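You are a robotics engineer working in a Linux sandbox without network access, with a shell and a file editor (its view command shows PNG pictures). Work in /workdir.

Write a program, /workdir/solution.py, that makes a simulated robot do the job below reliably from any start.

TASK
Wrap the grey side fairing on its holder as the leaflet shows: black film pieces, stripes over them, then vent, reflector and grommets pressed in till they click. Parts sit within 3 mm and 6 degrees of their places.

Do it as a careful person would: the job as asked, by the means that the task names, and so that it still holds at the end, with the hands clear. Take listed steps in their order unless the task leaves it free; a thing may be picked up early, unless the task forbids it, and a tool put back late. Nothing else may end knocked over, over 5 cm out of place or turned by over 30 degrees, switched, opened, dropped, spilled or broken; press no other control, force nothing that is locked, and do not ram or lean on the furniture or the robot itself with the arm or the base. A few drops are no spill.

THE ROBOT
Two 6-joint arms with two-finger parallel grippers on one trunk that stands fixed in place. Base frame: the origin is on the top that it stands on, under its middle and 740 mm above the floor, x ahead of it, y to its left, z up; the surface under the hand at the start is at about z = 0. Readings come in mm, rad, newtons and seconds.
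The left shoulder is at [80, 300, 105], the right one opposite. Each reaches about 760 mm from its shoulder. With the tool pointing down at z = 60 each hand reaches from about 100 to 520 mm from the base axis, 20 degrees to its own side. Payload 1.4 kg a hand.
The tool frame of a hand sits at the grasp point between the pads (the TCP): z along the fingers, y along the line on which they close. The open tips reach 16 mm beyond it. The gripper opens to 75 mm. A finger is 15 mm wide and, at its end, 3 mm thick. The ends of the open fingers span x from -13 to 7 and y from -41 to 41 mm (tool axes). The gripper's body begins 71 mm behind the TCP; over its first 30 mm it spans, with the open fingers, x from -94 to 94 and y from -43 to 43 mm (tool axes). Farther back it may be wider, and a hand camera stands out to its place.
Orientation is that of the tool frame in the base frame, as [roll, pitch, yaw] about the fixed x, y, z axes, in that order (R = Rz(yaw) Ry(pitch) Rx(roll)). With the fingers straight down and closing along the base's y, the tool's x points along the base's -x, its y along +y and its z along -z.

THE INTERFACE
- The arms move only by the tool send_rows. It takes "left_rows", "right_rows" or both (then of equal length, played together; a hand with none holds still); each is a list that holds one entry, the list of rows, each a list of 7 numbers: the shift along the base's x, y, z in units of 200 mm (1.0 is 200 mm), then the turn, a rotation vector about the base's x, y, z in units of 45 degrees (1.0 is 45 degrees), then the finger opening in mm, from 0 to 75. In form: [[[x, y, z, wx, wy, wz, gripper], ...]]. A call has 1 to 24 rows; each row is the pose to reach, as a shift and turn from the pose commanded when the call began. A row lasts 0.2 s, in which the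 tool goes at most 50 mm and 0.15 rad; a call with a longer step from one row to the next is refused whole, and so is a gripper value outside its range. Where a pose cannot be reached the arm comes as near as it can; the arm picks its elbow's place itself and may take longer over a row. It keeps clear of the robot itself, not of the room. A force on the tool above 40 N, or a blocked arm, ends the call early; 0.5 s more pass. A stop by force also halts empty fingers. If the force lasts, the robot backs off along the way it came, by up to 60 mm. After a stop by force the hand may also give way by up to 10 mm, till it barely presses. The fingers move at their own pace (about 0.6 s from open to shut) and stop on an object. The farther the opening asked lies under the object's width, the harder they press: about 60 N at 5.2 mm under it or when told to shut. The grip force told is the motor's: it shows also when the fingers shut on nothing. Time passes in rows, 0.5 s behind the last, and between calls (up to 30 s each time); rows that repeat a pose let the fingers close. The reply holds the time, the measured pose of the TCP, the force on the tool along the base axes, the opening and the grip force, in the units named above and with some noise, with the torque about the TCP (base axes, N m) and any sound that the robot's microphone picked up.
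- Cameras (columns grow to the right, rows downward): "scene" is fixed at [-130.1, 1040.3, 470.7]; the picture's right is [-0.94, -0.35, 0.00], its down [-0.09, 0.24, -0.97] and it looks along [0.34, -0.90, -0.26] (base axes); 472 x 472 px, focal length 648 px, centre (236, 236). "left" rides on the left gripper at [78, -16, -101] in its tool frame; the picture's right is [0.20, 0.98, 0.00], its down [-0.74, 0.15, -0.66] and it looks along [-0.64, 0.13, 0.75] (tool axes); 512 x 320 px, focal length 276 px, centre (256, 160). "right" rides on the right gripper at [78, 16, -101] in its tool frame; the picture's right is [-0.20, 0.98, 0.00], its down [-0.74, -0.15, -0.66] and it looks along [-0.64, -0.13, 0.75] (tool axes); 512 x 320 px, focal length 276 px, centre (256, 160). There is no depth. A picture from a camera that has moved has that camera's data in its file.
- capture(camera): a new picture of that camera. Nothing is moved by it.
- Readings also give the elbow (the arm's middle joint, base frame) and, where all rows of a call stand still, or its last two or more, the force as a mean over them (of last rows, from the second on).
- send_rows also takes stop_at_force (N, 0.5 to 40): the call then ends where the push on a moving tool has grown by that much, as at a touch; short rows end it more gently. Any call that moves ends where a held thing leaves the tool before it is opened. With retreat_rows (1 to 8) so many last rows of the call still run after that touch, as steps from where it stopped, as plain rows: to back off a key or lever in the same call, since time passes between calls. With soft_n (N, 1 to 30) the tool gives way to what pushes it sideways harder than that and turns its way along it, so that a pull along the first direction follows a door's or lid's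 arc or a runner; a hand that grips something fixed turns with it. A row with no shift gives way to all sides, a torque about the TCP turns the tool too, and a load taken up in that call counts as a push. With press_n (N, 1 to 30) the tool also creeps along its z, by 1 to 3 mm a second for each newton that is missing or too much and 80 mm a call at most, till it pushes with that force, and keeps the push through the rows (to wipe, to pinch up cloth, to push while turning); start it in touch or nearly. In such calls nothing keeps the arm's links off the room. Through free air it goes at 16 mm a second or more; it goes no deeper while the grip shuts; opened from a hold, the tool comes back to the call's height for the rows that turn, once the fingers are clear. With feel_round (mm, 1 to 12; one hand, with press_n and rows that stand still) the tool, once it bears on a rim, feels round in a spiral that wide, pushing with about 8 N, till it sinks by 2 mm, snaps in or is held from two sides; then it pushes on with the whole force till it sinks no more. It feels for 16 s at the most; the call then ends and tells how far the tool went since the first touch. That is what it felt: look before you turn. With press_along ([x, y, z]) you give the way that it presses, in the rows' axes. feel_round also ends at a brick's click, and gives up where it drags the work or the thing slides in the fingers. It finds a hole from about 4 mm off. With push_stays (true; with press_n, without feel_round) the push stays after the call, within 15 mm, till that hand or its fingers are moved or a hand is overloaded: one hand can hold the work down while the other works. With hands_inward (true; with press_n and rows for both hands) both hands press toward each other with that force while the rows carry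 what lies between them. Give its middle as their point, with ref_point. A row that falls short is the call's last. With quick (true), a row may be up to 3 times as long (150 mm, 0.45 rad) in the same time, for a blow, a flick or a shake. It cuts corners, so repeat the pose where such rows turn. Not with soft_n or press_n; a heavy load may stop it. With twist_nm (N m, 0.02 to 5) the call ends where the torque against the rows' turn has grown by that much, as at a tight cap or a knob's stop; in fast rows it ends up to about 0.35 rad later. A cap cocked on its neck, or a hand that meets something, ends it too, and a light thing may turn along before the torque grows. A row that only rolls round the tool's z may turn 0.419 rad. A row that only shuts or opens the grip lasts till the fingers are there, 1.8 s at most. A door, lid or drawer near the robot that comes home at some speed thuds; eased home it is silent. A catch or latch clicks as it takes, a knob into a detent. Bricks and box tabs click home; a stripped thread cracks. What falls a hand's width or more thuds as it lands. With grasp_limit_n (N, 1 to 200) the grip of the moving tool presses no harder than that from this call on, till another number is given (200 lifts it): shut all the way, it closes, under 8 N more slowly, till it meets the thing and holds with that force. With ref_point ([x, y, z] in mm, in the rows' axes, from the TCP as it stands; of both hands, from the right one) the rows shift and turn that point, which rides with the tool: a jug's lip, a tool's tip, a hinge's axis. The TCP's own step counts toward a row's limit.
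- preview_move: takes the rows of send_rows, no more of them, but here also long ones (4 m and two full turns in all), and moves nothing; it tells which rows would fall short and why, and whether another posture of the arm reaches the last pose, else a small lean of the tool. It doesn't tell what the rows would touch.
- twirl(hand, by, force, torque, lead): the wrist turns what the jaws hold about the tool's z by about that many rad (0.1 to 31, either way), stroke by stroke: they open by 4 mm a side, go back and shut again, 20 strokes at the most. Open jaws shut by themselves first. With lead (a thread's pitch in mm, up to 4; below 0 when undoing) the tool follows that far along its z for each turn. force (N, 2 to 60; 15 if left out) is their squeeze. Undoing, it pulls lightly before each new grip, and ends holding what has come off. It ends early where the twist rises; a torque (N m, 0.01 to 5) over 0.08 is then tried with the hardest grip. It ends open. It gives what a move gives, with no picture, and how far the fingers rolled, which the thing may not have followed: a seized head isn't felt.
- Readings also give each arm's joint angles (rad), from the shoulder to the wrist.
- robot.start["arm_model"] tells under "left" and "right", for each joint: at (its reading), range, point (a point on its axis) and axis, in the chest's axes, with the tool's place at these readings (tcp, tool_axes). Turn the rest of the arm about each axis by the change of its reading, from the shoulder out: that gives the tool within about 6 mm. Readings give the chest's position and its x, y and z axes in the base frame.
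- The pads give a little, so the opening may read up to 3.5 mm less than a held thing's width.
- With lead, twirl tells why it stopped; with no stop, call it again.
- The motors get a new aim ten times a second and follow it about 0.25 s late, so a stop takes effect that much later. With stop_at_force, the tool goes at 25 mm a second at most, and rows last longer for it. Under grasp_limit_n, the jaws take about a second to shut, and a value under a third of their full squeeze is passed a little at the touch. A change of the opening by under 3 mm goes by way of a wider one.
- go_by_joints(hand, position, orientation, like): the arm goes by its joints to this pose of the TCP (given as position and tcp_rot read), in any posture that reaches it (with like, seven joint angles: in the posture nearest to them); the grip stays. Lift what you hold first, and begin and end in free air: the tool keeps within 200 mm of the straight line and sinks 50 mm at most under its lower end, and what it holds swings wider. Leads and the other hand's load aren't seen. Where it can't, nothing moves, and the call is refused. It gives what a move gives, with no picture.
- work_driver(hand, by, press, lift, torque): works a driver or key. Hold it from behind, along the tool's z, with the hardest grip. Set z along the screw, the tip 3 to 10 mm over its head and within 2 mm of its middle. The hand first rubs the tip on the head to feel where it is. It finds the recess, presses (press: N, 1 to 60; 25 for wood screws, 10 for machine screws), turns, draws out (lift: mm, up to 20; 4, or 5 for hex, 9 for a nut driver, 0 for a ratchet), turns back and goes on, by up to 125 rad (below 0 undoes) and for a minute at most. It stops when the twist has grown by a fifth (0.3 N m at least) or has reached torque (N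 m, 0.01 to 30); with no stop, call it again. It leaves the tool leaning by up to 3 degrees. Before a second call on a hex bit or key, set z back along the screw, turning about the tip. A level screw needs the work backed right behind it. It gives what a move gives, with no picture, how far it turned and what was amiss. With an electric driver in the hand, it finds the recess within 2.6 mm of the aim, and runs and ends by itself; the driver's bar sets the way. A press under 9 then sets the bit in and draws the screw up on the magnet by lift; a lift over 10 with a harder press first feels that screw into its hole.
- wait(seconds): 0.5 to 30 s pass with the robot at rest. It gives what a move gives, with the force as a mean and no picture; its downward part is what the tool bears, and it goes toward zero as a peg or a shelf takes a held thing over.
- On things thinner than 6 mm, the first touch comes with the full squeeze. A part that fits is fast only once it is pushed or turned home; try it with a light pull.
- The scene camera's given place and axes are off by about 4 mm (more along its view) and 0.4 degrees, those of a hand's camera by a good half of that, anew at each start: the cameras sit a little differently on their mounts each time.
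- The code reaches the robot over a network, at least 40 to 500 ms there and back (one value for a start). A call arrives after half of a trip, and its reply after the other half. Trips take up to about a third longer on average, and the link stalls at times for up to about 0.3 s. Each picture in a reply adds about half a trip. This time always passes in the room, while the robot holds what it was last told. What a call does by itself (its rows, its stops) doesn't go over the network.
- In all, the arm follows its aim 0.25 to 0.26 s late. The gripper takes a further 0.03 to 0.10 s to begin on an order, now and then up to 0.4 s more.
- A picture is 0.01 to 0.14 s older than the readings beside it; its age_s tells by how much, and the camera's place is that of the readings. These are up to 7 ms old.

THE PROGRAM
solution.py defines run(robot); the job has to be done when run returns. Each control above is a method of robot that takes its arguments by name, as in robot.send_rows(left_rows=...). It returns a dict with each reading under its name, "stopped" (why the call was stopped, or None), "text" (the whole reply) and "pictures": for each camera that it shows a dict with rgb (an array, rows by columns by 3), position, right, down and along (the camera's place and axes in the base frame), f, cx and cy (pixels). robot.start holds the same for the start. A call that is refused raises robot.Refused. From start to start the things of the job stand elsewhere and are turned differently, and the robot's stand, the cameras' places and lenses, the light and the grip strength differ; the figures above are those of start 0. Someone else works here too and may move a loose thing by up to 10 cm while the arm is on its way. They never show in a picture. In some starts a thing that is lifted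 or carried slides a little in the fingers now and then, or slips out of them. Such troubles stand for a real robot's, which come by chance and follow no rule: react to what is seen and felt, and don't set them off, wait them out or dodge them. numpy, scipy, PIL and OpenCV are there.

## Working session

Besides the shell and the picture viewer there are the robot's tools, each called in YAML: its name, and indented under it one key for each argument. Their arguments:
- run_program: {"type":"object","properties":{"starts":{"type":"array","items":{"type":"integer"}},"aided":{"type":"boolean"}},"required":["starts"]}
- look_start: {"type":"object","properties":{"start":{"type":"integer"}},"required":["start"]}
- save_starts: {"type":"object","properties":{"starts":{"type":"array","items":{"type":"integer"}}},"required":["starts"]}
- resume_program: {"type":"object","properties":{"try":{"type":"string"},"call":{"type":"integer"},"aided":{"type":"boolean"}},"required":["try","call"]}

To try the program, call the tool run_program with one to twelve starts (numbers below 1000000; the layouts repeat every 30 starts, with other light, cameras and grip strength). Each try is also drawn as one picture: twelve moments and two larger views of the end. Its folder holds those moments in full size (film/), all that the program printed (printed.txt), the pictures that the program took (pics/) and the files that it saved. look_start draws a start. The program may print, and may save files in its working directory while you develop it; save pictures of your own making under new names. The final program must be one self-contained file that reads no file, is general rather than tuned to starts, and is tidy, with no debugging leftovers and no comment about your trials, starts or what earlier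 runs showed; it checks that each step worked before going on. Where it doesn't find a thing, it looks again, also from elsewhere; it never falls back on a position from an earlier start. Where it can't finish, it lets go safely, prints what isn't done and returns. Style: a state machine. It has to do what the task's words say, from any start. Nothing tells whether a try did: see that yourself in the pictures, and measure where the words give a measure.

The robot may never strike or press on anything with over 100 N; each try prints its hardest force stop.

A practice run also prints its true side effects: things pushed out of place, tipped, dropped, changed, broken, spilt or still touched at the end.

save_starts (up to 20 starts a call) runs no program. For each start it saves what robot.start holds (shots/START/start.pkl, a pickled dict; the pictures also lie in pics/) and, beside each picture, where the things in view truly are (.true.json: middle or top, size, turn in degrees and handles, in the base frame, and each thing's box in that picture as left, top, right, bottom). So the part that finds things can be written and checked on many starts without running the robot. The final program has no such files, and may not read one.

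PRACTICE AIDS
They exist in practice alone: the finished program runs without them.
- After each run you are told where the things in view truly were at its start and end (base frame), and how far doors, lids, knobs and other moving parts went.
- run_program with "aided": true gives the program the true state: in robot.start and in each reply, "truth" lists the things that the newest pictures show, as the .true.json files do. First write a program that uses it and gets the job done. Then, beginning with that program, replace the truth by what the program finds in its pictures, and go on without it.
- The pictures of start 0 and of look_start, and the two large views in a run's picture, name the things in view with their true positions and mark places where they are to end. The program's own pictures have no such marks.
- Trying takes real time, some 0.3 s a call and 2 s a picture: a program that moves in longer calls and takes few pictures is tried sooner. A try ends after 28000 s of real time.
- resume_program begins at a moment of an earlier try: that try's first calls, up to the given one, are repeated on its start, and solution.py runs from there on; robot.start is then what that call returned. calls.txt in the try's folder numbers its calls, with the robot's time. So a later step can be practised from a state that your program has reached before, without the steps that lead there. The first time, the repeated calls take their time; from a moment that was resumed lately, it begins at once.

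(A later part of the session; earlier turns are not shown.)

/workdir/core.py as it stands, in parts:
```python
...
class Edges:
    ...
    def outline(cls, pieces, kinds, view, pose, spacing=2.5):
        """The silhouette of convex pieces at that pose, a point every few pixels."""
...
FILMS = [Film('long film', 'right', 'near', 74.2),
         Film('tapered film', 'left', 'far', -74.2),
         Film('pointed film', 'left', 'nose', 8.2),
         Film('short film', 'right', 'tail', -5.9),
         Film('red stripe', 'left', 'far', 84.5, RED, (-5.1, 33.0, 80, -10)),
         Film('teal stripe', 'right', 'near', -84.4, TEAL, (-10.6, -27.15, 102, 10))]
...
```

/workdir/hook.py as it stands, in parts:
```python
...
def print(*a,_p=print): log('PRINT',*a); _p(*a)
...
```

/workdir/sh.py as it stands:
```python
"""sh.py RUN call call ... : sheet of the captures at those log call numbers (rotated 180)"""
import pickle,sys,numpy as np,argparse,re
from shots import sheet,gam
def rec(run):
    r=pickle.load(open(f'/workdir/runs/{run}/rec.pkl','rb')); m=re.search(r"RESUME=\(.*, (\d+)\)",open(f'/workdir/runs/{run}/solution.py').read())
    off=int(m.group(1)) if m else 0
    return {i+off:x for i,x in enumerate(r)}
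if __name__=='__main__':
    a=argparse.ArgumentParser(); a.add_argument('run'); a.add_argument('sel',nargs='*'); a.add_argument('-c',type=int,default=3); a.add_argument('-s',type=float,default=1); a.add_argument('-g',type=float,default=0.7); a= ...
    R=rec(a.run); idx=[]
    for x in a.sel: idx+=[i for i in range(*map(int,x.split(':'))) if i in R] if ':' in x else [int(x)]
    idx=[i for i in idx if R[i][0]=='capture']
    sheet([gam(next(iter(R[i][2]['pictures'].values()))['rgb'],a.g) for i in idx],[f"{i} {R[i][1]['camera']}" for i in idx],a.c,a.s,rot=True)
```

```bash
cd /workdir && cat src/d_things.py src/f_find.py
```

```text
# ---------------------------------------------------------------------- shapes of the things

TOLERANCE, TURN_TOLERANCE = 3, deg(6)

# The fairing's frame: x from nose to tail, y away from the robot, z up from the bench.
TOP = np.array([(-58.6, -13.9, 42), (43.2, -13.9, 42), (43.2, 19.8, 42), (-58.6, 19.8, 42)])
RIM = np.array([(-136.2, 9.4, 25.0), (-95.9, -38.0, 33.8), (-86.4, -49.3, 30.0), (39.6, -57.1, 27.3),
                (74.8, -39.0, 33.5), (105.5, -23.2, 25.2), (95.2, 42.8, 28.0), (77.1, 45.2, 32.9),
                (-40.5, 61.1, 27.2), (-85.9, 36.5, 36.0)])
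FOOT = RIM[[0, 2, 3, 5, 6, 8]] * (1, 1, 0) + (0, 0, 13)
FACETS = {'near': np.vstack([TOP[0], RIM[1:5], TOP[1]]), 'tail': np.vstack([TOP[1], RIM[4:8], TOP[2]]),
          'far': np.vstack([TOP[2], RIM[7:], TOP[3]]), 'nose': np.vstack([TOP[3], RIM[9], RIM[:2], TOP[0]])}
SLOT = np.array([(-50.4, -3.2, 42), (7.5, -7.2, 42), (7.5, 12.7, 42), (-50.4, 8.7, 42)])
REFLECTOR_HOLE = vec(27.35, 2.77, 42)
LUG_HOLES = np.array([(29.4, 68.3, 24.1), (122.05, 10.5, 24.1), (-52.4, -68.0, 24.1)])
TRAY = np.array([(-1, -1, 0), (1, -1, 0), (1, 1, 0), (-1, 1, 0)]) * (148, 94, 0) + (0, 0, 20)


def plane_through(polygon):
    normal = unit(np.cross(polygon, np.roll(polygon, -1, 0)).sum(0))
    return np.r_[normal, normal @ polygon.mean(0)]


def wall(a, b):
    normal = unit(np.cross(b - a, Z))
    return np.r_[normal, normal @ a]


def inset(polygon, margin):
    walls = np.array([wall(a, b) for a, b in sides(polygon)])
    return np.array([np.r_[np.linalg.solve([u[:2], v[:2]], [u[3] - margin, v[3] - margin]), 0]
                     for u, v in zip(np.roll(walls, 1, 0), walls)])


FAIRING = Solid([plane_through(face) for face in (TOP, *FACETS.values())] + [wall(a, b) for a, b in sides(FOOT)])


# A film that juts out this far begins to hang down.
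BENDING_LENGTH = 48
# A film whose far end rests at this slope still slides; once it lies flat its glue clings.
RESTING_SLOPE = deg(11)


class Film:
    """A film piece. Its frame lies in its middle, with x pointing away from the tab.

    target is its place on the fairing and on_liner its place on its hand's liner block. It bends
    like a chain of plates. The fingertips reach to x = held on the first plate, hinge before its end.
    A shape of the film is its shift (x, y) and heading from the target, its sideways lean, and
    the slopes of its plates.
    """

    def __init__(self, name, hand, facet, lane, kind=DARK_GREY, stripe=None):
        self.name, self.hand, self.facet, self.kind = name, hand, facet, kind
        plane = plane_through(FACETS[facet])
        self.target = frame(FACETS[facet].mean(0), SIDE[hand] * X, plane[:3])
        if stripe is None:
            outline = inset(apply(inv(self.target), FACETS[facet]) * (1, 1, 0), 1.5)
            middle = (outline.min(0) + outline.max(0)) / 2
            self.outline, self.target = outline - middle, self.target @ shift(middle)
        else:
            x, y, length, slant = stripe
            self.target[:3, 3] = x, y, (plane[3] - plane[:2] @ (x, y)) / plane[2]
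            self.outline = np.array([(u * (length - abs(slant)) / 2 + v * slant / 2, 6 * v, 0)
                                     for u, v in ((-1, -1), (1, -1), (1, 1), (-1, 1))])
        self.length = np.ptp(self.outline[:, 0])
        self.on_liner = shift([self.length / 2 - 108, lane, 70.5])
        self.broad = np.ptp(self.outline[:, 1]) > 55
        self.joints = np.linspace(-0.5, 0.5, round(self.length / 23.5) + 1) * self.length
        self.held = min(self.joints[1] - 9.5, self.joints[0] + 14)
        self.hinge, self.free = self.joints[1] - self.held, self.length / 2 - self.held
        low, high = self.span(self.held - 4)
        leeway = max((high - low) / 2 - 12, 0)
        foremost = self.outline[self.outline[:, 0].argmin(), 1]
        self.hold = vec(self.held, np.clip(foremost, (low + high) / 2 - leeway, (low + high) / 2 + leeway), 0)

    def span(self, x):
        """From where to where in y the film reaches at x."""
        ys = [a[1] + (b[1] - a[1]) * (x - a[0]) / (b[0] - a[0]) for a, b in sides(self.outline)
              if (a[0] <= x) != (b[0] <= x)]
        return min(ys), max(ys)

    def line(self, slopes):
        """How far the end of each plate is ahead of and below the hold."""
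        lengths = np.diff(np.r_[self.held, self.joints[1:]])
        return np.cumsum(np.c_[np.cos(slopes), np.sin(slopes)] * lengths[:, None], 0)

    @functools.lru_cache(None)
    def droop(self, pitch, height=np.inf):
        """The plates' slopes when the tab is held at this pitch and height over a surface."""
        link = self.joints[1] - self.joints[0]
        widths, hinges = (vec(*(np.ptp(self.span(x)) for x in self.joints[1:-1] + off)) for off in (link / 2, 0.01))

        def slopes(bends):
            return pitch + np.r_[0, np.cumsum(bends)]

        def energy(bends):
            down = self.line(slopes(bends))[:, 1]
            return ((BENDING_LENGTH / link) ** 3 * hinges @ bends ** 2 - widths @ (down[1:] + down[:-1]) / link
                    + 10 * (np.maximum(down - height, 0) ** 2).sum())

        return slopes(minimize(energy, np.r_[-pitch, np.zeros(len(hinges) - 1)]).x)

    @functools.lru_cache(None)
    def heights(self, pitch):
        """How high over a surface the tab is when the film lies flat, rests on its far end, and hangs free."""
        heights = np.linspace(0.2, 1, 17) * self.line(self.droop(pitch))[-1, 1]
        lying = 4 + 10 * np.sin(pitch)
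        resting = np.interp(RESTING_SLOPE, [self.droop(pitch, height)[-1] for height in heights], heights)
        return lying, max(resting, lying + 3), heights[-1]

    def bent(self, shape, points):
        """Where points of the film are, in the target's frame, when it has that shape."""
        x, y, heading, lean, *slopes = shape
        back, up = (np.interp(points[..., 0], self.joints,
                              np.r_[np.cumsum((np.diff(self.joints) * part(slopes))[::-1])[::-1], 0])
                    for part in (np.cos, np.sin))
        points = np.stack([np.maximum(points[..., 0], self.length / 2) - back, points[..., 1] + lean * up, up], -1)
        return apply(shift([x, y, 0]) @ turn(Z, heading), points)

    def plates(self):
        """Points on the outline of each plate."""
        return np.array([[(x, y, 0) for x in np.linspace(a + 0.1, b - 0.1, 4) for y in self.span(x)]
                         for a, b in zip(self.joints, self.joints[1:])])

    def spots(self, spacing, margin):
        """Points all over the film, row after row from the tab on."""
        ends = vec(margin - self.length / 2), vec(self.length / 2 - margin)
        points = []
        for k, x in enumerate(ends[0] + np.r_[0, spaced(*ends, spacing)] * (ends[1] - ends[0])):
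            low, high = self.span(x)
            half = max((high - low) / 2 - margin, 0)
            ys = (low + high) / 2 + (np.linspace(-half, half, 1 + int(np.ceil(2 * half / spacing))) if half > 3 else 0)
            points += [(x, y, 0) for y in np.atleast_1d(ys)[::(-1) ** k]]
        return np.array(points)


FILMS = [Film('long film', 'right', 'near', 74.2),
         Film('tapered film', 'left', 'far', -74.2),
         Film('pointed film', 'left', 'nose', 8.2),
         Film('short film', 'right', 'tail', -5.9),
         Film('red stripe', 'left', 'far', 84.5, RED, (-5.1, 33.0, 80, -10)),
         Film('teal stripe', 'right', 'near', -84.4, TEAL, (-10.6, -27.15, 102, 10))]

# A liner block's frame: x from the edge with the tabs to the back, z up from the bench.
LINER = np.array([(-1, -1, 0), (1, -1, 0), (1, 1, 0), (-1, 1, 0)]) * (82.3, 102.5, 0) + (0, 0, 70)


def lathe(*rings):
    """The corners of a round convex body with these (radius, z) rings."""
    circle = apply(turn(Z, np.arange(20) * np.pi / 10), X)
    return np.vstack([radius * circle + z * Z for radius, z in rings])


def slab(*corner_pairs):
    """The corners of a convex body: each (x, y, z) and its mirror image in y."""
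    return np.vstack([corner_pairs, np.multiply(corner_pairs, (1, -1, 1))])


class Part:
    """A kind of press-in part. Its frame lies under its head, with the peg along -z.

    The pads hold it at the height grip_at. rests lists the tilts in which it stays on the bench, each with
    the greatest tilt from which it settles there. The fairing bears so many newtons on it without tipping.
    """

    def __init__(self, name, pieces, places, grip_at, rests, bears, lens=False, bore=0):
        self.name, self.pieces, self.places, self.lens, self.bore = name, pieces, places, lens, bore
        self.grip_at, self.rests, self.bears = grip_at, deg([*rests, (180, 360)]), bears
        points = np.vstack(pieces)
        self.low, self.high = points.min(0), points.max(0)
        self.middle, self.radius = (self.low + self.high) / 2, norm(self.high - self.low) / 2
        self.points, self.depth = points, -self.low[2]
        self.round = self.high[0] < 1.2 * self.high[1]
        if self.round:
            tilts = [(heading, tilt, 0) for tilt in range(0, 181, 18)
                     for heading in 360 * spaced([0], [360 * np.sin(deg(tilt))], 18)]
        else:
            tilts = itertools.product(range(0, 360, 10), [0], range(0, 360, 30))
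        self.attitudes = np.array([turn(Z, a) @ turn(Y, b) @ turn(X, c) for a, b, c in deg(list(tilts))])

    def width(self, grasp):
        """How wide the part is between fingers that hold it so."""
        return np.ptp(self.points @ grasp[..., :3, 1, None], axis=-2)[..., 0] - (0 if self.round else 5)

    def edges(self, view, pose):
        edges = Edges.outline(self.pieces, [DARK] * len(self.pieces), view, pose)
        sight = unit(apply(inv(pose), view.eye))[2]
        if self.lens and sight > 0:
            return Edges.join([edges[edges.points[:, 2] < 6.3], Edges.outline(self.pieces[-1:], [ORANGE], view, pose)])
        if self.bore and abs(sight) > 0.5:
            return Edges.join([edges, Edges.circle((self.high if sight > 0 else self.low) * Z, self.bore, DARK, 10)])
        return edges


LOUVRES = [slab((x - 3, w, 2.1), (x + 3, w, 2.1), (x + 1.4, w, 11.9), (x + 2.1, w, 11.9))
           for x, w in np.linspace((-24.2, 5.6), (23.8, 9.2), 7)]
VENT = Part('vent', [*LOUVRES, slab((-32.4, 9.6, 0), (-32.4, 9.6, 2.1), (32.4, 13.9, 0), (32.4, 13.9, 2.1)),
                     slab((-28, 5.3, 0), (-28, 5.3, -7), (28, 9.3, 0), (28, 9.3, -7))],
            {'vent': SLOT.mean(0)}, grip_at=9.5, rests=[(0, 35), (59, 75), (114, 135)], bears=20)
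REFLECTOR = Part('reflector', [lathe((11.9, 0), (11.9, 6.3)), lathe((3, 0), (3, -9)),
                               lathe((11.1, 6.4), (11.1, 9), (9, 11))],
                 {'reflector': REFLECTOR_HOLE}, grip_at=3.8, rests=[(0, 6), (45, 60), (90, 106)], bears=20, lens=True)
GROMMET = Part('grommet', [lathe((9.3, 0), (9.3, 8.4), (8, 9.6)), lathe((5.5, 0), (5.5, -6.2), (4.3, -7.4))],
               {f'grommet {k + 1}': hole for k, hole in enumerate(LUG_HOLES)},
               grip_at=5, rests=[(0, 14), (63, 66), (90, 110)], bears=11, bore=2.5)
PARTS = [VENT, REFLECTOR, GROMMET]


# ---------------------------------------------------------------------------- finding things

FREE = vec(30, 30, 30, 0.15, 0.15, 0.15)
NEARLY_KNOWN = vec(3, 3, 2, 0.015, 0.015, 0.015)


def step_up(value, level, width):
    return np.clip((value - level) / width + 0.5, 0, 1)


def whiteness(light, warm, red):
    return 2 * step_up(light, 0.75, 0.3) * step_up(-np.hypot(warm, red), -0.22, 0.12) - 1


def finger_edges(view, pose):
    pieces = finger_pieces(view.opening)
    edges = Edges.outline(pieces, [DARK_GREY] * len(pieces), view, pose)
    return edges[edges.points[:, 2] > -50]


def fairing_edges(view, pose, done):
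    """The edges that the fairing shows when the things in done are on it."""
    eye = apply(inv(pose), view.eye)
    rim, foot = Edges.polygon(RIM, GREY, 4), Edges.polygon(FOOT, GREY, 4)
    several = [rim[rim.facing(eye) < 0], foot[foot.facing(eye) > 0.1]]
    wrapped = {film.facet for film in FILMS if film.name in done}
    for name, facet in FACETS.items():
        if name not in wrapped:
            several.append(Edges.line(facet[-1], facet[0], CREASE, 4))
            if not wrapped:
                several.append(Edges.line(facet[0], facet[1], CREASE, 4))
    for film in FILMS[:4]:
        if film.name in done:
            edges = Edges.polygon(film.outline, DARK, 4).at(done[film.name])
            several.append(edges[edges.points[:, 2] > 41])
    openings = [Edges.circle(hole, 5.4, WOODEN) for k, hole in enumerate(LUG_HOLES) if f'grommet {k + 1}' not in done]
    if 'vent' not in done:
        openings += [Edges.polygon(SLOT, DARK, 3), Edges.circle(REFLECTOR_HOLE, 3.3, DARK)]
    edges = Edges.join(several + [e[e.facing(eye) > -0.1] for e in openings])
    return edges[~FAIRING.hides(edges.points, eye)]


def dark_things(done):
    """The outlines of what is dark on the fairing when the things in done are on it."""
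    return ([SLOT] + [apply(done[film.name], film.outline) for film in FILMS if film.name in done]
            + [apply(done[hole], part.points) for part in PARTS for hole in part.places if hole in done])


def fit_fairing(view, guess, done, spread=FREE, reaches=(10, 7, 5, 3, 2, 2)):
    """The fairing's pose in the view, or None."""
    fit = Fit([view], lambda v, pose: fairing_edges(v, pose, done), guess, spread, reaches)
    return fit if fit.found >= 45 and fit.share > 0.62 else None


def spot_fairing(view, low, high):
    """Looks for the grey fairing on its wooden holder in this area."""
    pose, score = match_plan(view, 28, low, high, lambda light, warm, red: 1 - 2 * step_up(warm, 0.22, 0.15),
                             [(TRAY * 1.1, -0.6), (FOOT, 1)], deg(np.arange(-120, -59, 5)))
    return fit_fairing(view, pose, (), reaches=(16, 12, 10, 7, 5, 3, 2, 2)) if score > 0.3 else None


def fit_block(view, guess, films, spread=FREE, reaches=(10, 7, 5, 3, 2, 2)):
    """The pose of a liner block that bears these films, or None."""
    border = Edges.polygon(LINER, BRIGHT, 4)
    several = []
    for film in films:
        low, high = film.span(-83 - film.on_liner[0, 3]) + film.on_liner[1, 3]
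        border = border[(border.points[:, 0] > -80) | (abs(border.points[:, 1] - (low + high) / 2) > (high - low) / 2 + 3)]
        edges = Edges.polygon(film.outline, film.kind, 3).at(film.on_liner)
        several.append(edges[edges.points[:, 0] > -80])
    edges = Edges.join([border] + several)
    fit = Fit([view], lambda v, pose: edges, guess, spread, reaches)
    return fit if fit.found >= 50 and fit.share > 0.7 else None


def spot_block(view, films, low, high):
    """Looks for a liner block that bears these films in this area."""
    pattern = [(LINER * 1.22, -0.7), (LINER, 1)] + [(apply(f.on_liner, f.outline), -1) for f in films]
    pose, score = match_plan(view, 70, low, high, whiteness, pattern, deg(np.arange(-60, 61, 4)))
    return fit_block(view, pose, films, reaches=(14, 10, 7, 5, 3, 2, 2)) if score > 0.3 else None


def film_coloured(film, light, warm, red):
    if film.kind == RED:
        return (red > 0.7) & (light < 1)
    return (red < -0.6) if film.kind == TEAL else (light < 0.62) & (abs(warm) < 0.4)


def fit_film(view, film, target, expected):
    """The shape, near the expected one, of a film whose far end rests on the fairing; or None."""
    slopes = expected[4:]
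    flat = Edges.polygon(film.outline, film.kind, 2)
    flat = flat[flat.points[:, 0] > (film.held if slopes.any() else -np.inf)]
    height = np.r_[0, 0, 0, 0, np.diff(film.joints) * np.cos(slopes)]
    prior = (np.diag(np.r_[10, 15, 0.2, 0.04, 0.03, np.where(slopes[1:] > 0.02, 0.07, 0.02)] ** -2.0)
             + np.outer(height, height) / 2.5 ** 2)

    def placed(shape, points):
        return apply(target, film.bent(shape, points))

    def fitted(shape):
        for reach in (10, 7, 5, 3, 2, 2):
            edges = flat[view.shows(placed(shape, flat.points))]
            if len(edges) < 20:
                return 0, 0, shape
            points, along, outward = (placed(shape, edges.points + 0.3 * way) for way in (0, edges.along, edges.outward))
            seen = Edges(points, unit(along - points), unit(outward - points), edges.kinds)
            normal, misses, found = search_edges(view, seen, reach)
            moved = view.project(np.array([placed(shape + step, edges.points) for step in 1e-3 * np.eye(len(shape))]))
            rates = 1e3 * ((moved - view.project(points)) * normal).sum(-1).T
            step, _, count = best_step(rates, misses, found, reach, prior * 2.5, shape - expected)
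            shape = shape + step
        return count, count / len(edges), shape

    swings = np.arange(-21, 22, 7) / film.free
    count, share, shape = max((fitted(expected + np.r_[x, -film.held * swing, swing, 0, 0 * slopes])
                               for x in (0, -7, 7) for swing in swings), key=lambda fit: fit[0])
    inside = placed(shape, film.spots(5, 3))
    inside = inside[view.shows(inside)]
    if count < 20 or share < 0.55 or len(inside) < 4:
        return None
    return shape if film_coloured(film, *view.colours(view.project(inside))).mean() > 0.7 else None


def part_colours(view):
    """For each pixel, how much it looks like black plastic, and how much like the reflector's lens."""
    light, warm, red = view.colours()
    return (step_up(-light, -0.5, 0.14) * step_up(-warm, -0.33, 0.14),
            step_up(warm, 0.88, 0.2) * step_up(-red / np.maximum(warm, 0.1), -0.615, 0.04))


def spot_parts(view):
    """Blobs that may be loose parts: for each its place, its kind and how unlike that kind it is."""
    spots = []
    black, orange = part_colours(view)
    blocked = cv2.dilate(view.covered, np.ones((3, 3)), borderValue=1)
    for mask, kinds in ((black, ((VENT, 70, 30), (GROMMET, 22, 19))), (orange, ((REFLECTOR, 23, 20),))):
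        mask = cv2.morphologyEx(((mask > 0.5) & (view.covered == 0)).astype(np.uint8), cv2.MORPH_OPEN, np.ones((3, 3)))
        for outline in cv2.findContours(mask, cv2.RETR_EXTERNAL, cv2.CHAIN_APPROX_NONE)[0]:
            centre, size, _ = cv2.minAreaRect(outline)
            point = view.on_level(vec(*centre) + 0.5, 11)
            size = (np.sort(size)[::-1] + 1) * view.depth(point) / view.focal
            doubt, kind = min(((abs(np.log(size / usual)).sum(), kind) for kind, *usual in kinds), key=lambda k: k[0])
            doubt += 0.25 * blocked[outline[:, 0, 1], outline[:, 0, 0]].any()
            if doubt < 1.1 and view.depth(point) < 520:
                spots.append((point, kind, doubt))
    return spots


def match_part(view, part, near, attitudes, reach):
    """For each attitude of the part: how well it matches within reach of a point, and on which ray."""
    scale = 1.2 * view.focal / view.depth(near)
    half, wander = int(part.radius / 1.2) + 4, int(reach / 1.2)
    cells = np.arange(-half - wander, half + wander + 1)
    centre = view.project(near)
    black, orange = part_colours(view)
    evidence = (2 * np.dstack([black, orange, np.maximum(black, orange * part.lens)]) - 1) * (view.covered == 0)[..., None]
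    evidence[[0, -1]] = evidence[:, [0, -1]] = 0
    patch = sample(evidence.astype(np.float32), centre + scale * np.dstack(np.meshgrid(cells, cells)))
    scores, rays = [], []
    for attitude in attitudes:
        pose, drawing = shift(near) @ attitude @ shift(-part.middle), np.zeros((6 * half + 3,) * 2 + (3,), np.float32)
        paints = [(piece, (1, 0, 0)) for piece in part.pieces]
        if part.lens:
            paints = (paints[:-1] + [(part.pieces[-1], (0, 1, 0))])[::1 if apply(inv(pose), view.eye)[2] > 0 else -1]
        for piece, paint in paints:
            fill(drawing, 3 * ((view.project(apply(pose, piece)) - centre) / scale + half + 0.5), paint)
        kernel = cv2.resize(drawing, None, fx=1 / 3, fy=1 / 3, interpolation=cv2.INTER_AREA)
        inside = kernel.sum(-1)
        kernel[..., 2] = inside - cv2.dilate(inside, np.ones((3, 3)), iterations=3)
        _, score, _, spot = cv2.minMaxLoc(cv2.matchTemplate(patch, kernel / abs(kernel).sum(), cv2.TM_CCORR))
        scores.append(score)
        rays.append(view.ray(centre + scale * (vec(*spot) - wander)))
    return np.array(scores), np.array(rays)


def fit_jointly(views, part, pose, tilt):
    """Fits the part in views whose cameras may each be a little off."""
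    views = [copy.copy(view) for view in views]
    for _ in range(2):
        for view in views:
            alone = Fit([view], part.edges, pose, (4, 4, 4, 1e-4, 1e-4, 1e-4), (8, 5, 3))
            view.camera = shift(place(pose) - place(alone.pose)) @ view.camera
        fit = Fit(views, part.edges, pose, (2, 2, 2, tilt, tilt, 0.1), (4, 3, 2))
        pose = fit.pose
    return fit


def recognise(views, part, near):
    """How well such a part near a point explains views from different directions, and its pose or None."""
    def match(attitudes, reach):
        scores, rays = map(np.array, zip(*(match_part(view, part, near, attitudes, reach) for view in views)))
        across = np.eye(3) - rays[..., None] * rays[..., None, :]
        pull = sum(a @ view.eye for a, view in zip(across, views)) + 0.01 * near
        return scores.mean(0), np.linalg.solve(across.sum(0) + 0.01 * np.eye(3), pull[..., None])[..., 0]

    scores, middles = match(part.attitudes[::3], 24)
    near = middles[scores.argmax()]
    scores, middles = match(part.attitudes, 8)
    upright = part.attitudes[:, 2, 2] > 0.99
    best = (0.55, 0, None)
    for k in [*np.argsort(-scores * upright)[:1 + 2 * (not part.round)], *np.argsort(-scores * ~upright)[:5]]:
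        if scores[k] > 0.45:
            pose = shift(middles[k]) @ part.attitudes[k] @ shift(-part.middle)
            fit = fit_jointly(views, part, pose, 0.02 if upright[k] else 0.15)
            best = max(best, (fit.share + 0.06 * upright[k], fit.share + scores[k], fit.pose), key=lambda b: b[0])
    return best[1:]


def locate_part(view, part, guess, spread):
    """The pose of a part that lies within some spread (base axes) of the guess, and whether its edges fit.

    The pose is None if the part is not there. The size of a blurred outline tells little of its
    distance, so only the direction to it is used.
    """
    shown, middle = view.shows(apply(guess, part.points)).mean(), apply(guess, part.middle)

    def placed(pose, ray):
        across = np.eye(3) - np.outer(ray, ray)
        step = spread * np.linalg.lstsq(across * spread, across @ (view.eye - middle), rcond=1e-6)[0]
        return shift(middle + step - apply(pose, part.middle)) @ pose

    (score,), (ray,) = match_part(view, part, middle, [shift(-place(guess)) @ guess], 4 + 2 * spread[0])
    if score < 0.3 * shown:
        return None, False
    pose = placed(guess, ray)
    fit = Fit([view], part.edges, pose, (2, 2, 2, 0.004, 0.004, 0.004 if part.round else 0.06), (5, 4, 3, 2))
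    if fit.found < 12 or fit.share < 0.55:
        return pose, False
    return placed(fit.pose, unit(apply(fit.pose, part.middle) - view.eye)), True
```

```bash
cd /workdir && cat hook.py x_film.py x_part.py x_all.py build.py
```

```text
# ---- dev hook (not in the final program)
import pickle as _pk, sys as _sys, time as _time, traceback as _tb, types as _ty, io as _io
np.set_printoptions(precision=2,suppress=True,linewidth=200)
_REC=[]; _LOG=open('log.txt','w',buffering=1); _N=[0]; _CK={}
def log(*a): _LOG.write(' '.join(map(str,(f'[{_N[0]}]',*a)))+'\n')
_T0=_time.time(); LIMITS=[30,600]
class _Timeout(BaseException): pass
class _Robot:
    def __init__(s,r): s.r=r; s.start=r.start; s.Refused=r.Refused; _REC.append(('start',{},r.start))
    def __getattr__(s,name):
        def call(**k):
            if _time.time()-_T0>LIMITS[0]*60 or _N[0]-(RESUME[1] if RESUME else 0)>LIMITS[1]: raise _Timeout()
            o=getattr(s.r,name)(**k); _REC.append((name,k,o)); _N[0]+=1
            if name!='capture':
                extra=[l for l in o['text'].split('\n') if l and not l.startswith(('stops so far','t:','left_','right_','chest','left joints','right joints'))]
                if extra and name!='preview_move': log('  !',name,[a for a in k if 'rows' in a],' | '.join(extra)[:300])
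            return o
        return call
class _P(_pk.Pickler):
    def persistent_id(s,o):
        if isinstance(o,type) and o.__name__=='Refused': return ('refused',)
        if isinstance(o,_Robot): return 'robot'
        if isinstance(o,Film): return ('film',FILMS.index(o))
        if isinstance(o,type) and globals().get(o.__name__) is o and o is not Rotation: return ('class',o.__name__)
        if isinstance(o,Part): return ('part',PARTS.index(o))
def _dump(o): b=_io.BytesIO(); _P(b).dump(o); return b.getvalue()
def _load(b,robot):
    class U(_pk.Unpickler):
        def persistent_load(s,p): return robot if p=='robot' else robot.Refused if p[0]=='refused' else FILMS[p[1]] if p[0]=='film' else PARTS[p[1]] if p[0]=='part' else globals()[p[1]]
    return U(_io.BytesIO(b)).load()
def dev(main):
    def run(robot):
        t=_time.process_time()
        try: main(_Robot(robot))
        except _Timeout: log('WATCHDOG'); print('DEV WATCHDOG')
        except Exception: log(_tb.format_exc()); print('DEV CRASH')
        finally: log('cpu',_time.process_time()-t); _pk.dump(_REC,open('rec.pkl','wb')); _pk.dump(_CK,open('ck.pkl','wb'))
    return run
def watch(owner,name,say):
    f=getattr(owner,name) if not isinstance(owner,dict) else owner[name]
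    def g(*a,**k):
        r=f(*a,**k); say(r,*a,**k); return r
    g.__name__=name
    if isinstance(owner,dict): owner[name]=g
    else: setattr(owner,name,g)
def _st(T): return step_of(T)*[1,1,1,57.3,57.3,57.3]
_fit0=Fit.__init__
def _fit(s,views,e,pose,spread,reaches):
    _fit0(s,views,e,pose,spread,reaches); log('   fit',_sys._getframe(1).f_code.co_name,f'{s.found}/{s.seen}',_st(inv(pose)@s.pose))
Fit.__init__=_fit
def print(*a,_p=print): log('PRINT',*a); _p(*a)
def make_job(robot):
    if not RESUME: return Job(robot)
    ck=_pk.load(open(f'/workdir/runs/{RESUME[0]}/ck.pkl','rb')); _N[0]=RESUME[1]
    return _load(ck[RESUME[1]],robot)
def drive(job,stop=lambda name,piece: False):
    _JOB[:]=[job]
    while job.state!=job.end:
        name,piece=job.state.__name__,getattr(job.state.__self__,'name','')
        _CK[_N[0]]=_dump(job)
        if name not in ('steer','lower'): log('STATE',name,piece,'t',job.cell.arms['left'].reply['t'])
        if stop(name,piece): break
        if _time.time()-_T0>LIMITS[0]*60: raise _Timeout()
        job.step()
watch(FilmWork,'plan',lambda r,s: log('plan',s.name,'pitch',np.degrees(s.pitches).round(),'roll',np.sign(s.rolls),'skew %.0f'%np.degrees(s.skew),'side',s.side,'angle %.0f'%np.degrees(s.angle)))
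def _meas(r,s,v,ex):
    if not r: log('measure FAILED'); return
    f=s.film; h=f.hold; tip=vec(f.length/2,0,0); ta=f.bent(s.shape,tip)-f.bent(ex,tip); tb=f.bent(s.shape,h)-f.bent(ex,h)
    if not ex[4:].any(): log('FINAL',s.name,'x y deg',s.shape[:3]*(1,1,57.3),'corner %.1f'%norm(f.bent(s.shape,f.outline)-f.outline).max(),'col',np.percentile(v.colours(v.project(apply(s.fairing@f.target,f.bent(s.shape,f.spots(5,3))))),(10,50,90),axis=1).T.ravel().round(1)); return
    log('meas S%.2f r%d'%(s.share,s.looks),'tip %5.1f %5.1f'%tuple(ta[:2]),'tab %5.1f %5.1f %5.1f'%tuple(tb),'hd %4.1f'%np.degrees(s.shape[2]),'sl %2.0f'%np.degrees(s.shape[-1]),'off',s.offset.round(1),'skew %.0f'%np.degrees(s.skew),'F' if s.fairing is not s.cell.fairing else '-')
watch(FilmWork,'measure',_meas)
def _blk(s,spread,f=FilmWork.see_block):
    a=s.tools()[PINCHING]; r=f(s,spread); b=s.tools()[PINCHING]; B=s.cell.blocks[s.holder.hand][:3,:3]
    log('see_block',r,'moved',(place(b)-place(a))@B,'tool off',(place(s.holder.tool)-place(b))@B); return r
FilmWork.see_block=_blk
watch(FilmWork,'dab',lambda r,s,a,tools: log('dab',a.hand,len(tools),'off',(place(a.tool)-place(tools[-1]))@(s.cell.fairing@s.lying)[:3,:3],'lean %.0f'%np.degrees(np.arccos(-tools[0][:3,2]@(s.cell.fairing@s.lying)[:3,2])),'force',a.force))
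_LAG=[]
watch(Arm,'lag',lambda r,s: _LAG.append(int(round(norm(r)))) if _sys._getframe(2).f_code.co_name=='peel' else None)
watch(FilmWork,'peel',lambda r,s: (log('lags',_LAG),_LAG.clear()))
def variant():
    import os,re
    log('cwd',os.getcwd()); m=re.search(r'start(\d+)',os.getcwd())
    if m and not RESUME: return int(m.group(1))//30
    for k in range(100):
        try: os.mkdir(f'/workdir/cnt/{k}'); return k
        except FileExistsError: pass
def half_survey(c,hand):
    for arm in c.arms.values():
        up = shift(75 * Z) @ arm.tool; outward = unit(np.cross(Z, place(up) - shoulder(arm.hand)))
        arm.glide(frame(place(up), up[:3, 0], apply(turn(outward, deg(-20)), -Z)))
    arm=c.arms[hand]; c.park(arm.other); c.calibrate(arm); c.find_block(arm); del c.bench.solids['unknown']
watch(Search,'examine',lambda r,s,part,p: log('examine',part.name,p.round(),None if r[0] is None else (r[0].name,place(r[1]).round(1),'tilt %.0f'%np.degrees(np.arccos(np.clip(r[1][2,2],-1,1))))))
watch(Search,'scan',lambda r,s,a,b: log('scan unseen',s.unseen.sum(),[(x[1].name[0],*x[0][:2].round().astype(int).tolist(),round(float(x[2]),1)) for x in s.blobs]))
watch(PartWork,'plan',lambda r,s: log('plan',s.name,s.arm.hand,s.hole,'cost %.1f lean %.0f roll %.0f op %.0f'%(s.pick.cost,np.degrees(s.pick.lean),np.degrees(s.pick.roll),s.pick.opening),'pick z',s.taking[:3,2],'x',s.taking[:3,0],'place z',(s.goal@s.grasp)[:3,2],'x',(s.goal@s.grasp)[:3,0],place(s.goal).round()))
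watch(PartWork,'in_hand',lambda r,s,v: log('in_hand',r,'tips',place(s.grasp).round(1),'turn',np.degrees(rotvec(s.grasp@inv(s.pick.grasp))).round(),'opening',s.arm.opening))
watch(PartWork,'touch',lambda r,s: log('touch tips',place(s.grasp).round(1),'at',place(s.held_pose()).round(1),'goal',place(inv(s.seat)@inv(s.cell.fairing)@s.goal).round(1)))
watch(globals(),'locate_part',lambda r,v,p,g,*a: log('locate',None if r[0] is None else ((place(r[0])-place(g))@v.tool[:3,:3]).round(1),r[1],'BLIND' if r[0] is g else ''))
_JOB=[]
def _pushlog(r,s,f,*a,**k):
    w=_JOB[0].queue[0]
    if f.any(): log('push',f[2],'force',s.force,'part-goal',place(inv(w.goal)@s.tool@inv(w.grasp)),'op',s.opening,s.heard)
watch(Arm,'push',_pushlog)
watch(PartWork,'move_part',lambda r,s,p: log('probe',place(p[-1])[:2],'->',r,'turn',np.degrees(rotvec(s.held_pose())),'F',s.arm.force,s.arm.heard))
watch(FilmWork,'rock_loose',lambda r,s,t: log('rock_loose',r,'lag %.1f'%norm(s.holder.lag())))
def _letgo(s,away,f=FilmWork.let_go):
    s.holder.snap(); f(s,away); log('let_go lag',s.holder.lag()@s.target[:3,:3],'helper',s.helper.lag()@s.target[:3,:3]); s.holder.snap()
FilmWork.let_go=_letgo
def _peel(s,f=FilmWork.peel):
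    r=f(s); return r
def _pinch(s,f=FilmWork.pinch):
    r=f(s); s.holder.snap(); return r
_pinch.__name__='pinch'; FilmWork.pinch=_pinch

@dev
def run(robot):
    global SPACING
    job=make_job(robot); v=variant()%3
    SPACING=18
    if not RESUME: job.queue[1:]=[job.queue[i+1] for i in ((0,5,3),(1,4,2),(2,3,0))[v]]
    drive(job)

@dev
def run(robot):
    job=make_job(robot)
    if not RESUME: job.queue[1:]=job.queue[7:]
    drive(job)
LIMITS[:]=[100,2200]
@dev
def run(robot): drive(make_job(robot))
"""build.py [final | dev x_foo.py [RUN CALL]]"""
import glob,sys
src=''.join(open(f).read() for f in sorted(glob.glob('/workdir/src/*.py'))).rstrip()+'\n'
open('/workdir/core.py','w').write(src)
a=sys.argv
if len(a)>1:
    res=f'RESUME={(a[3],int(a[4])) if len(a)>4 else None}\n'
    open('/workdir/solution.py','w').write(src if a[1]=='final' else src+'\n\n'+res+open('/workdir/hook.py').read()+'\n'+open(a[2]).read())
```

```bash
cd /workdir && cat t_str.py && python3 t_str.py 063 2>&1 | head -70
```

```text
import sys,glob,re,numpy as np
from sh import rec
for run in sys.argv[1:]:
  for d in sorted(glob.glob(f'runs/{run}_start*')):
    L=open(d+'/log.txt').read().split('\n'); R=None
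    for i,l in enumerate(L):
        m=re.match(r'\[(\d+)\] STATE peel (short|pointed|long|tapered)',l)
        if not m: continue
        a=int(m.group(1)); key=m.group(2); rocks=[]; b=None
        for l2 in L[i+1:]:
            if 'rock_loose' in l2: rocks.append(l2.split()[2][0])
            if 'lags' in l2: lag=l2.split('lags')[1]
            if 'STATE' in l2: b=int(l2[1:l2.index(']')]); break
        if key in('long','tapered'): continue
        first=[x for x in L[i:] if 'meas' in x][:1]
        R=R or rec(d.split('/')[1])
        out=[]
        for c in range(b-5,b+3):
            if c not in R: continue
            tr=R[c][2].get('truth') or []
            for t in tr:
                if key in t['name'] and 'film' in t['name']:
                    out.append('%s%s'%(t.get('tilt',t.get('tilt_deg',0)), 'c' if R[c][0]=='capture' else ''))
        print(d[5:],key,''.join(rocks),lag,' '.join(out),'|',first[0][6:75] if first else '')
063_start1022 pointed   [1, 0, 1, 1, 1, 0, 1, 1, 1] 25 28 32 45 45 44c 38 38c | meas S0.35 r0 tip  -3.7   0.3 tab  -3.8  -0.0  -0.2 hd  0.8 sl 25 off
063_start1022 short T  [8, 0, 0, 0, 1, 1, 1, 0, 0] 12 12 12 44 40 40c 27 27c | meas S0.35 r0 tip  -1.8   1.4 tab  -2.3   1.2  -1.9 hd -0.7 sl 18 off
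063_start1023 pointed   [3, 2, 2, 1, 2, 1, 0, 1, 1] 22 25 30 44 45 44c 38 38c | meas S0.35 r0 tip  -2.0  -5.9 tab  -2.3  -5.2  -0.8 hd -0.7 sl 23 off
063_start1023 short T  [8, 1, 0, 0, 0, 1, 0, 0, 2] 1 0 0 49 62 61c 46 46c | meas S0.35 r0 tip  -3.1   7.1 tab  -3.3   5.4   0.6 hd  1.8 sl 23 off
063_start1027 pointed T  [9, 0, 1, 2, 1, 2, 0, 1, 1] 33 44 45 51 45 45c 34 34c | meas S0.35 r0 tip  -0.5  -1.5 tab  -1.4   1.3  -3.2 hd -2.9 sl 17 off
063_start1027 short T  [9, 1, 1, 1, 0, 1, 1, 1, 1] 9 8 8 49 51 51c 41 41c | meas S0.35 r0 tip  -0.1   3.9 tab   0.2   2.9  -0.2 hd -0.7 sl 20 off
063_start1028 pointed   [1, 0, 0, 0, 1, 1, 0, 1, 2] 27 30 34 45 45 45c 33 33c | meas S0.35 r0 tip  -3.4  -2.3 tab  -4.0  -1.8  -1.4 hd -0.3 sl 21 off
063_start1028 short T  [9, 0, 0, 1, 1, 1, 0, 0, 1] 24 24 24 44 40 40c 26 26c | meas S0.35 r0 tip   0.2   4.1 tab  -1.2   1.6  -2.0 hd  2.1 sl 18 off
063_start1029 pointed   [2, 1, 3, 3, 3, 2, 2, 0, 0] 22 26 28 42 50 50c 38 38c | meas S0.35 r0 tip   0.3  -0.4 tab  -1.4   0.5  -4.4 hd -0.8 sl 16 off
063_start1029 short T  [8, 1, 1, 1, 1, 2, 0, 2, 2] 13 13 14 50 84 84c 73 73c | meas S0.35 r0 tip -11.3  -7.3 tab -10.7  -5.7  -0.1 hd -2.1 sl 23 off
063_start1033 pointed   [0, 1, 0, 0, 1, 2, 1, 1, 3] 24 27 32 45 45 45c 38 38c | meas S0.35 r0 tip  -3.4  -1.7 tab  -3.4  -1.2  -0.2 hd -0.2 sl 26 off
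063_start1033 short T  [7, 1, 1, 1, 1, 1, 2, 1, 1] 16 17 15 46 53 53c 46 46c | meas S0.35 r0 tip  -3.6   2.2 tab  -4.8   0.4  -1.4 hd  1.7 sl 23 off
063_start1041 pointed   [1, 2, 1, 1, 1, 1, 2, 2, 2] 26 29 34 45 45 45c 34 34 | meas S0.35 r0 tip  -3.1   2.5 tab  -4.2   2.7  -2.9 hd -0.2 sl 17 off
063_start1041 short T  [10, 1, 1, 0, 2, 1, 1, 0, 2] 34 34 34 48 43 43c 28 28c | meas S0.35 r0 tip  -1.9   3.9 tab  -3.4   1.0  -1.4 hd  3.4 sl 20 off
063_start1043 pointed   [2, 1, 2, 1, 1, 1, 1, 1, 2] 26 28 33 46 49 50c 38 38c | meas S0.35 r0 tip  -3.3   0.2 tab  -3.6   0.0  -0.8 hd  0.1 sl 24 off
063_start1043 short T  [11, 1, 0, 0, 0, 0, 1, 2, 2] 18 19 18 44 56 55c 40 40c | meas S0.35 r0 tip  -4.9   1.1 tab  -4.5  -1.0   0.5 hd  0.2 sl 22 off
063_start1045 pointed   [1, 0, 0, 1, 0, 2, 0, 2, 2] 27 30 34 47 44 44c 35 35 | meas S0.35 r0 tip  -1.1  -1.7 tab  -2.0  -2.5  -2.0 hd  0.9 sl 20 off
063_start1045 short T  [8, 1, 1, 1, 1, 1, 0, 0, 2] 34 37 37 36 37 37c 29 29c | meas S0.35 r0 tip   7.0  -1.8 tab   6.7  -3.1  -0.2 hd  0.8 sl 22 off
063_start1046 pointed   [0, 0, 1, 1, 1, 1, 0, 0, 1] 26 29 32 45 45 45c 34 34c | meas S0.35 r0 tip  -2.8   0.0 tab  -3.3   1.3  -1.7 hd -1.2 sl 21 off
063_start1046 short T  [8, 1, 1, 1, 0, 2, 1, 1, 1] 1 1 2 50 45 45c 36 36c | meas S0.35 r0 tip  -0.7   3.6 tab  -2.1   0.9  -1.6 hd  2.4 sl 21 off
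063_start1047 pointed   [0, 0, 1, 1, 1, 0, 1, 0, 0] 24 28 31 44 44 44c 33 33c | meas S0.35 r0 tip  -2.5   1.5 tab  -2.9   1.3  -0.8 hd  0.6 sl 23 off
063_start1047 short T  [11, 0, 0, 0, 1, 1, 1, 1, 1] 9 9 9 52 81 81c 64 64c | meas S0.35 r0 tip  -1.4   4.9 tab  -2.5   2.6  -0.7 hd  2.9 sl 22 off
063_start1049 pointed   [2, 1, 1, 0, 1, 1, 0, 1, 1] 25 28 34 45 45 45c 34 34c | meas S0.35 r0 tip  -4.1   0.7 tab  -4.7   0.7  -1.4 hd -0.0 sl 21 off
063_start1049 short T  [11, 0, 0, 0, 0, 1, 0, 0, 2] 20 21 20 47 81 81c 72 72c | measure FAILED
```

```bash
cd /workdir && cat src/b_arm.py && python3 -c "
from core import *
for f in FILMS: print(f.name,f.length,f.joints,f.held,f.hinge,f.hold,f.outline.round(1).tolist(),f.on_liner[:3,3])
"
```

```text
# --------------------------------------------------------------------------- shape of an arm

SIDE = {'left': 1, 'right': -1}
JOINT_AXES = (Z, Y, Y, Y, X, Z)
JOINT_LOW = vec(-2.58, -1.535, 0.40, -1.535, -1.535, -2.059)
JOINT_HIGH = vec(2.58, 2.059, 3.054, 1.535, 1.535, 2.059)
LINKS = np.array([(20, 0, 0), (0, 0, 264.03), (-60.03, 0, 245), (0, 0, 74.04), (0, 0, 0)], float)
WRIST_TO_TIP = vec(44, 0, 182.28)
TIP_TO_TCP = shift([0, 0, -16])
LINK_MASSES = ((1, 1.4, (0, 0, 132)), (2, 1.0, (-30, 0, 122)), (3, 0.45, (0, 0, 37)),
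               (4, 0.4, (0, 0, 0)), (5, 0.7, (15, 0, 70)))
# Balls (link, x, y, z, radius) that cover the arm behind the gripper.
ARM_BALLS = np.array([(1, 0, 0, 90, 48), (1, 0, 0, 150, 48), (1, 0, 0, 210, 52), (2, -15, 0, 0, 68),
                      (2, -60, 0, 50, 52), (2, -60, 0, 105, 44), (2, -60, 0, 155, 42),
                      (2, -60, 0, 200, 42), (3, 0, 0, 0, 50), (3, -62, 0, 66, 54),
                      (5, 0, 0, -5, 40), (5, 0, 0, 28, 38), (5, 0, 0, 60, 38)], float)
WRIST_BALL = 9
# Balls round an arm's foot, from its shoulder.
FOOT_BALLS = np.array([(0, 0, -25, 69), (0, 0, -60, 69), (0, 40, -55, 62), (0, -40, -55, 62)], float)
# Cuts through a finger of the shut gripper: z, then from where to where it reaches in x and in y.
FINGER = np.array([(0, -6, 5.6, 0.2, 3.1), (-21.3, -24, 5.7, 0.4, 5.4), (-51, -51, 6.3, 2.4, 16.7),
                   (-61, -66, 6, 2, 25), (-68, -90, 6, 0, 28), (-82, -93, 6, 0, 28)])
GRIPPER_BODY = ((-93, -44, -102), (5, 44, -80))
# What comes lowest when the hand leans: its camera, or the back of its body.
HAND_ENDS = np.array([(81, 0, -122), (-86, -30, -88), (-86, 30, -88)])


def shoulder(hand):
    return vec(60, 300 * SIDE[hand], 105)


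def link_poses(hand, q):
    """Poses of the six links and, last, of the tool, for joint angles q[..., 6]."""
    poses = [shift(shoulder(hand)) @ turn(Z, q[..., 0])]
    for joint in range(1, 6):
        poses.append(poses[-1] @ shift(LINKS[joint - 1]) @ turn(JOINT_AXES[joint], q[..., joint]))
    return poses + [poses[-1] @ shift(WRIST_TO_TIP)]


def joints_for(hand, tool):
    """Joint angles that put the tool at the pose(s); out of reach, the elbow is past its limit."""
    wrist = apply(tool, -WRIST_TO_TIP) - shoulder(hand)
    swing = np.arctan2(wrist[..., 1], wrist[..., 0])
    m = turn(Z, -swing) @ tool
    pitch = (np.arctan2(m[..., 0, 2], m[..., 2, 2]) + 1) % (2 * np.pi) - 1
    out = norm(wrist[..., :2]) - LINKS[0, 0] - LINKS[3, 2] * np.sin(pitch)
    up = wrist[..., 2] - LINKS[3, 2] * np.cos(pitch)
    upper, fore = norm(LINKS[1:3])
    bend = np.arccos(np.clip((out ** 2 + up ** 2 - upper ** 2 - fore ** 2) / (2 * upper * fore), -1, 1))
    lift = np.arctan2(out, up) - np.arctan2(fore * np.sin(bend), upper + fore * np.cos(bend))
    elbow = bend - np.arctan2(LINKS[2, 0], LINKS[2, 2])
    return np.stack([swing, lift, elbow, pitch - lift - elbow, np.arcsin(np.clip(-m[..., 1, 2], -1, 1)),
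                     np.arctan2(m[..., 1, 0], m[..., 1, 1])], -1)


def joint_room(q):
    return np.minimum(q - JOINT_LOW, JOINT_HIGH - q).min(-1)


def gravity_torques(hand, q):
    poses = link_poses(hand, q)
    torques = np.zeros(q.shape)
    for link, mass, centre in LINK_MASSES:
        centre = apply(poses[link], vec(*centre))
        for joint in range(1, link + 1):
            moment = np.cross(centre - place(poses[joint]), -9.81e-3 * mass * Z)
            torques[..., joint] += (moment * (poses[joint][..., :3, :3] @ JOINT_AXES[joint])).sum(-1)
    return torques


def finger_pieces(opening):
    """Convex pieces (their corners, tool frame) of both fingers, from the tips back."""
    pieces = []
    for sign in (1, -1):
        rings = [[(x, sign * (opening / 2 + y), z) for x in (x0, x1) for y in (y0, y1)]
                 for z, x0, x1, y0, y1 in FINGER]
        pieces += [np.array(a + b) for a, b in zip(rings, rings[1:])]
    return pieces


def gripper_balls(hand, opening):
    """Balls (x, y, z, radius; tool frame) on the gripper, with more room the farther from the tips."""
    balls = []
    for z in (0, -4, -9, -16, -25, -36, -48, -60, -68, -80):
        x0, x1, y0, y1 = (np.interp(-z, -FINGER[:, 0], column) for column in FINGER.T[1:])
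        for x in np.linspace(x0, x1, 2 + int((x1 - x0) / 24)):
            balls += [(x, sign * (opening / 2 + y), z, -0.07 * z) for sign in (1, -1) for y in (y0, y1)]
    balls += [(x, y, -92, 16) for x in (-86, -57, -29, 0) for y in (-36, 0, 36)]
    side = SIDE[hand]
    return np.array(balls + [(81, -16 * side, -122, 24), (45, -12 * side, -126, 14), (10, -6 * side, -128, 14)])


def gripper_bulk(hand, opening):
    """Coarser balls on the gripper, as wide as the robot's guard against meeting itself takes it."""
    return np.array([(-48, 0, -72, 73), (81, -17 * SIDE[hand], -126, 34), (35, -10 * SIDE[hand], -126, 16)]
                    + [(x, sign * opening / 2, z, r) for x, z, r in ((0, -6, 5), (-8, -22, 15)) for sign in (1, -1)])


long film 165.86869804993574 [-82.93434902 -59.23882073 -35.54329244 -11.84776415  11.84776415
  35.54329244  59.23882073  82.93434902] -68.93434902496787 9.69552829284796 [-68.93434902   1.95506128   0.        ] [[47.4, -21.3, 0.0], [82.9, 3.0, 0.0], [74.9, 13.1, 0.0], [-50.1, 21.3, 0.0], [-82.9, 3.4, 0.0], [-53.4, -21.3, 0.0]] [-25.06565098  74.2         70.5       ]
tapered film 156.4744937749151 [-78.23724689 -55.88374778 -33.53024867 -11.17674956  11.17674956
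  33.53024867  55.88374778  78.23724689] -65.3837477767554 9.500000000000007 [-65.38374778  -4.56929907   0.        ] [[47.5, -20.4, 0.0], [78.2, 4.1, 0.0], [-35.4, 20.4, 0.0], [-78.2, -4.2, 0.0], [-53.4, -20.4, 0.0]] [-29.76275311 -74.2         70.5       ]
pointed film 75.56525661775376 [-37.78262831 -12.59420944  12.59420944  37.78262831] -23.78262830887688 11.188418872584586 [-23.78262831   6.47309218   0.        ] [[37.8, 19.6, 0.0], [11.3, 35.4, 0.0], [-37.8, 9.6, 0.0], [1.4, -35.4, 0.0], [37.8, -12.4, 0.0]] [-70.21737169   8.2         70.5       ]
short film 61.36774606187136 [-30.68387303 -10.22795768  10.22795768  30.68387303] -19.727957676978562 9.500000000000002 [-19.72795768  17.00348018   0.        ] [[30.7, 16.4, 0.0], [-0.7, 40.4, 0.0], [-30.7, 25.5, 0.0], [-20.4, -38.3, 0.0], [-3.3, -40.4, 0.0], [30.7, -15.8, 0.0]] [-77.31612697  -5.9         70.5       ]
red stripe 80.0 [-40.         -13.33333333  13.33333333  40.        ] -26.0 12.666666666666664 [-26.   0.   0.] [[-30.0, -6.0, 0.0], [40.0, -6.0, 0.0], [30.0, 6.0, 0.0], [-40.0, 6.0, 0.0]] [-68.   84.5  70.5]
teal stripe 102.0 [-51.  -25.5   0.   25.5  51. ] -37.0 11.5 [-37.   0.   0.] [[-51.0, -6.0, 0.0], [41.0, -6.0, 0.0], [51.0, 6.0, 0.0], [-41.0, 6.0, 0.0]] [-57.  -84.4  70.5]
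```

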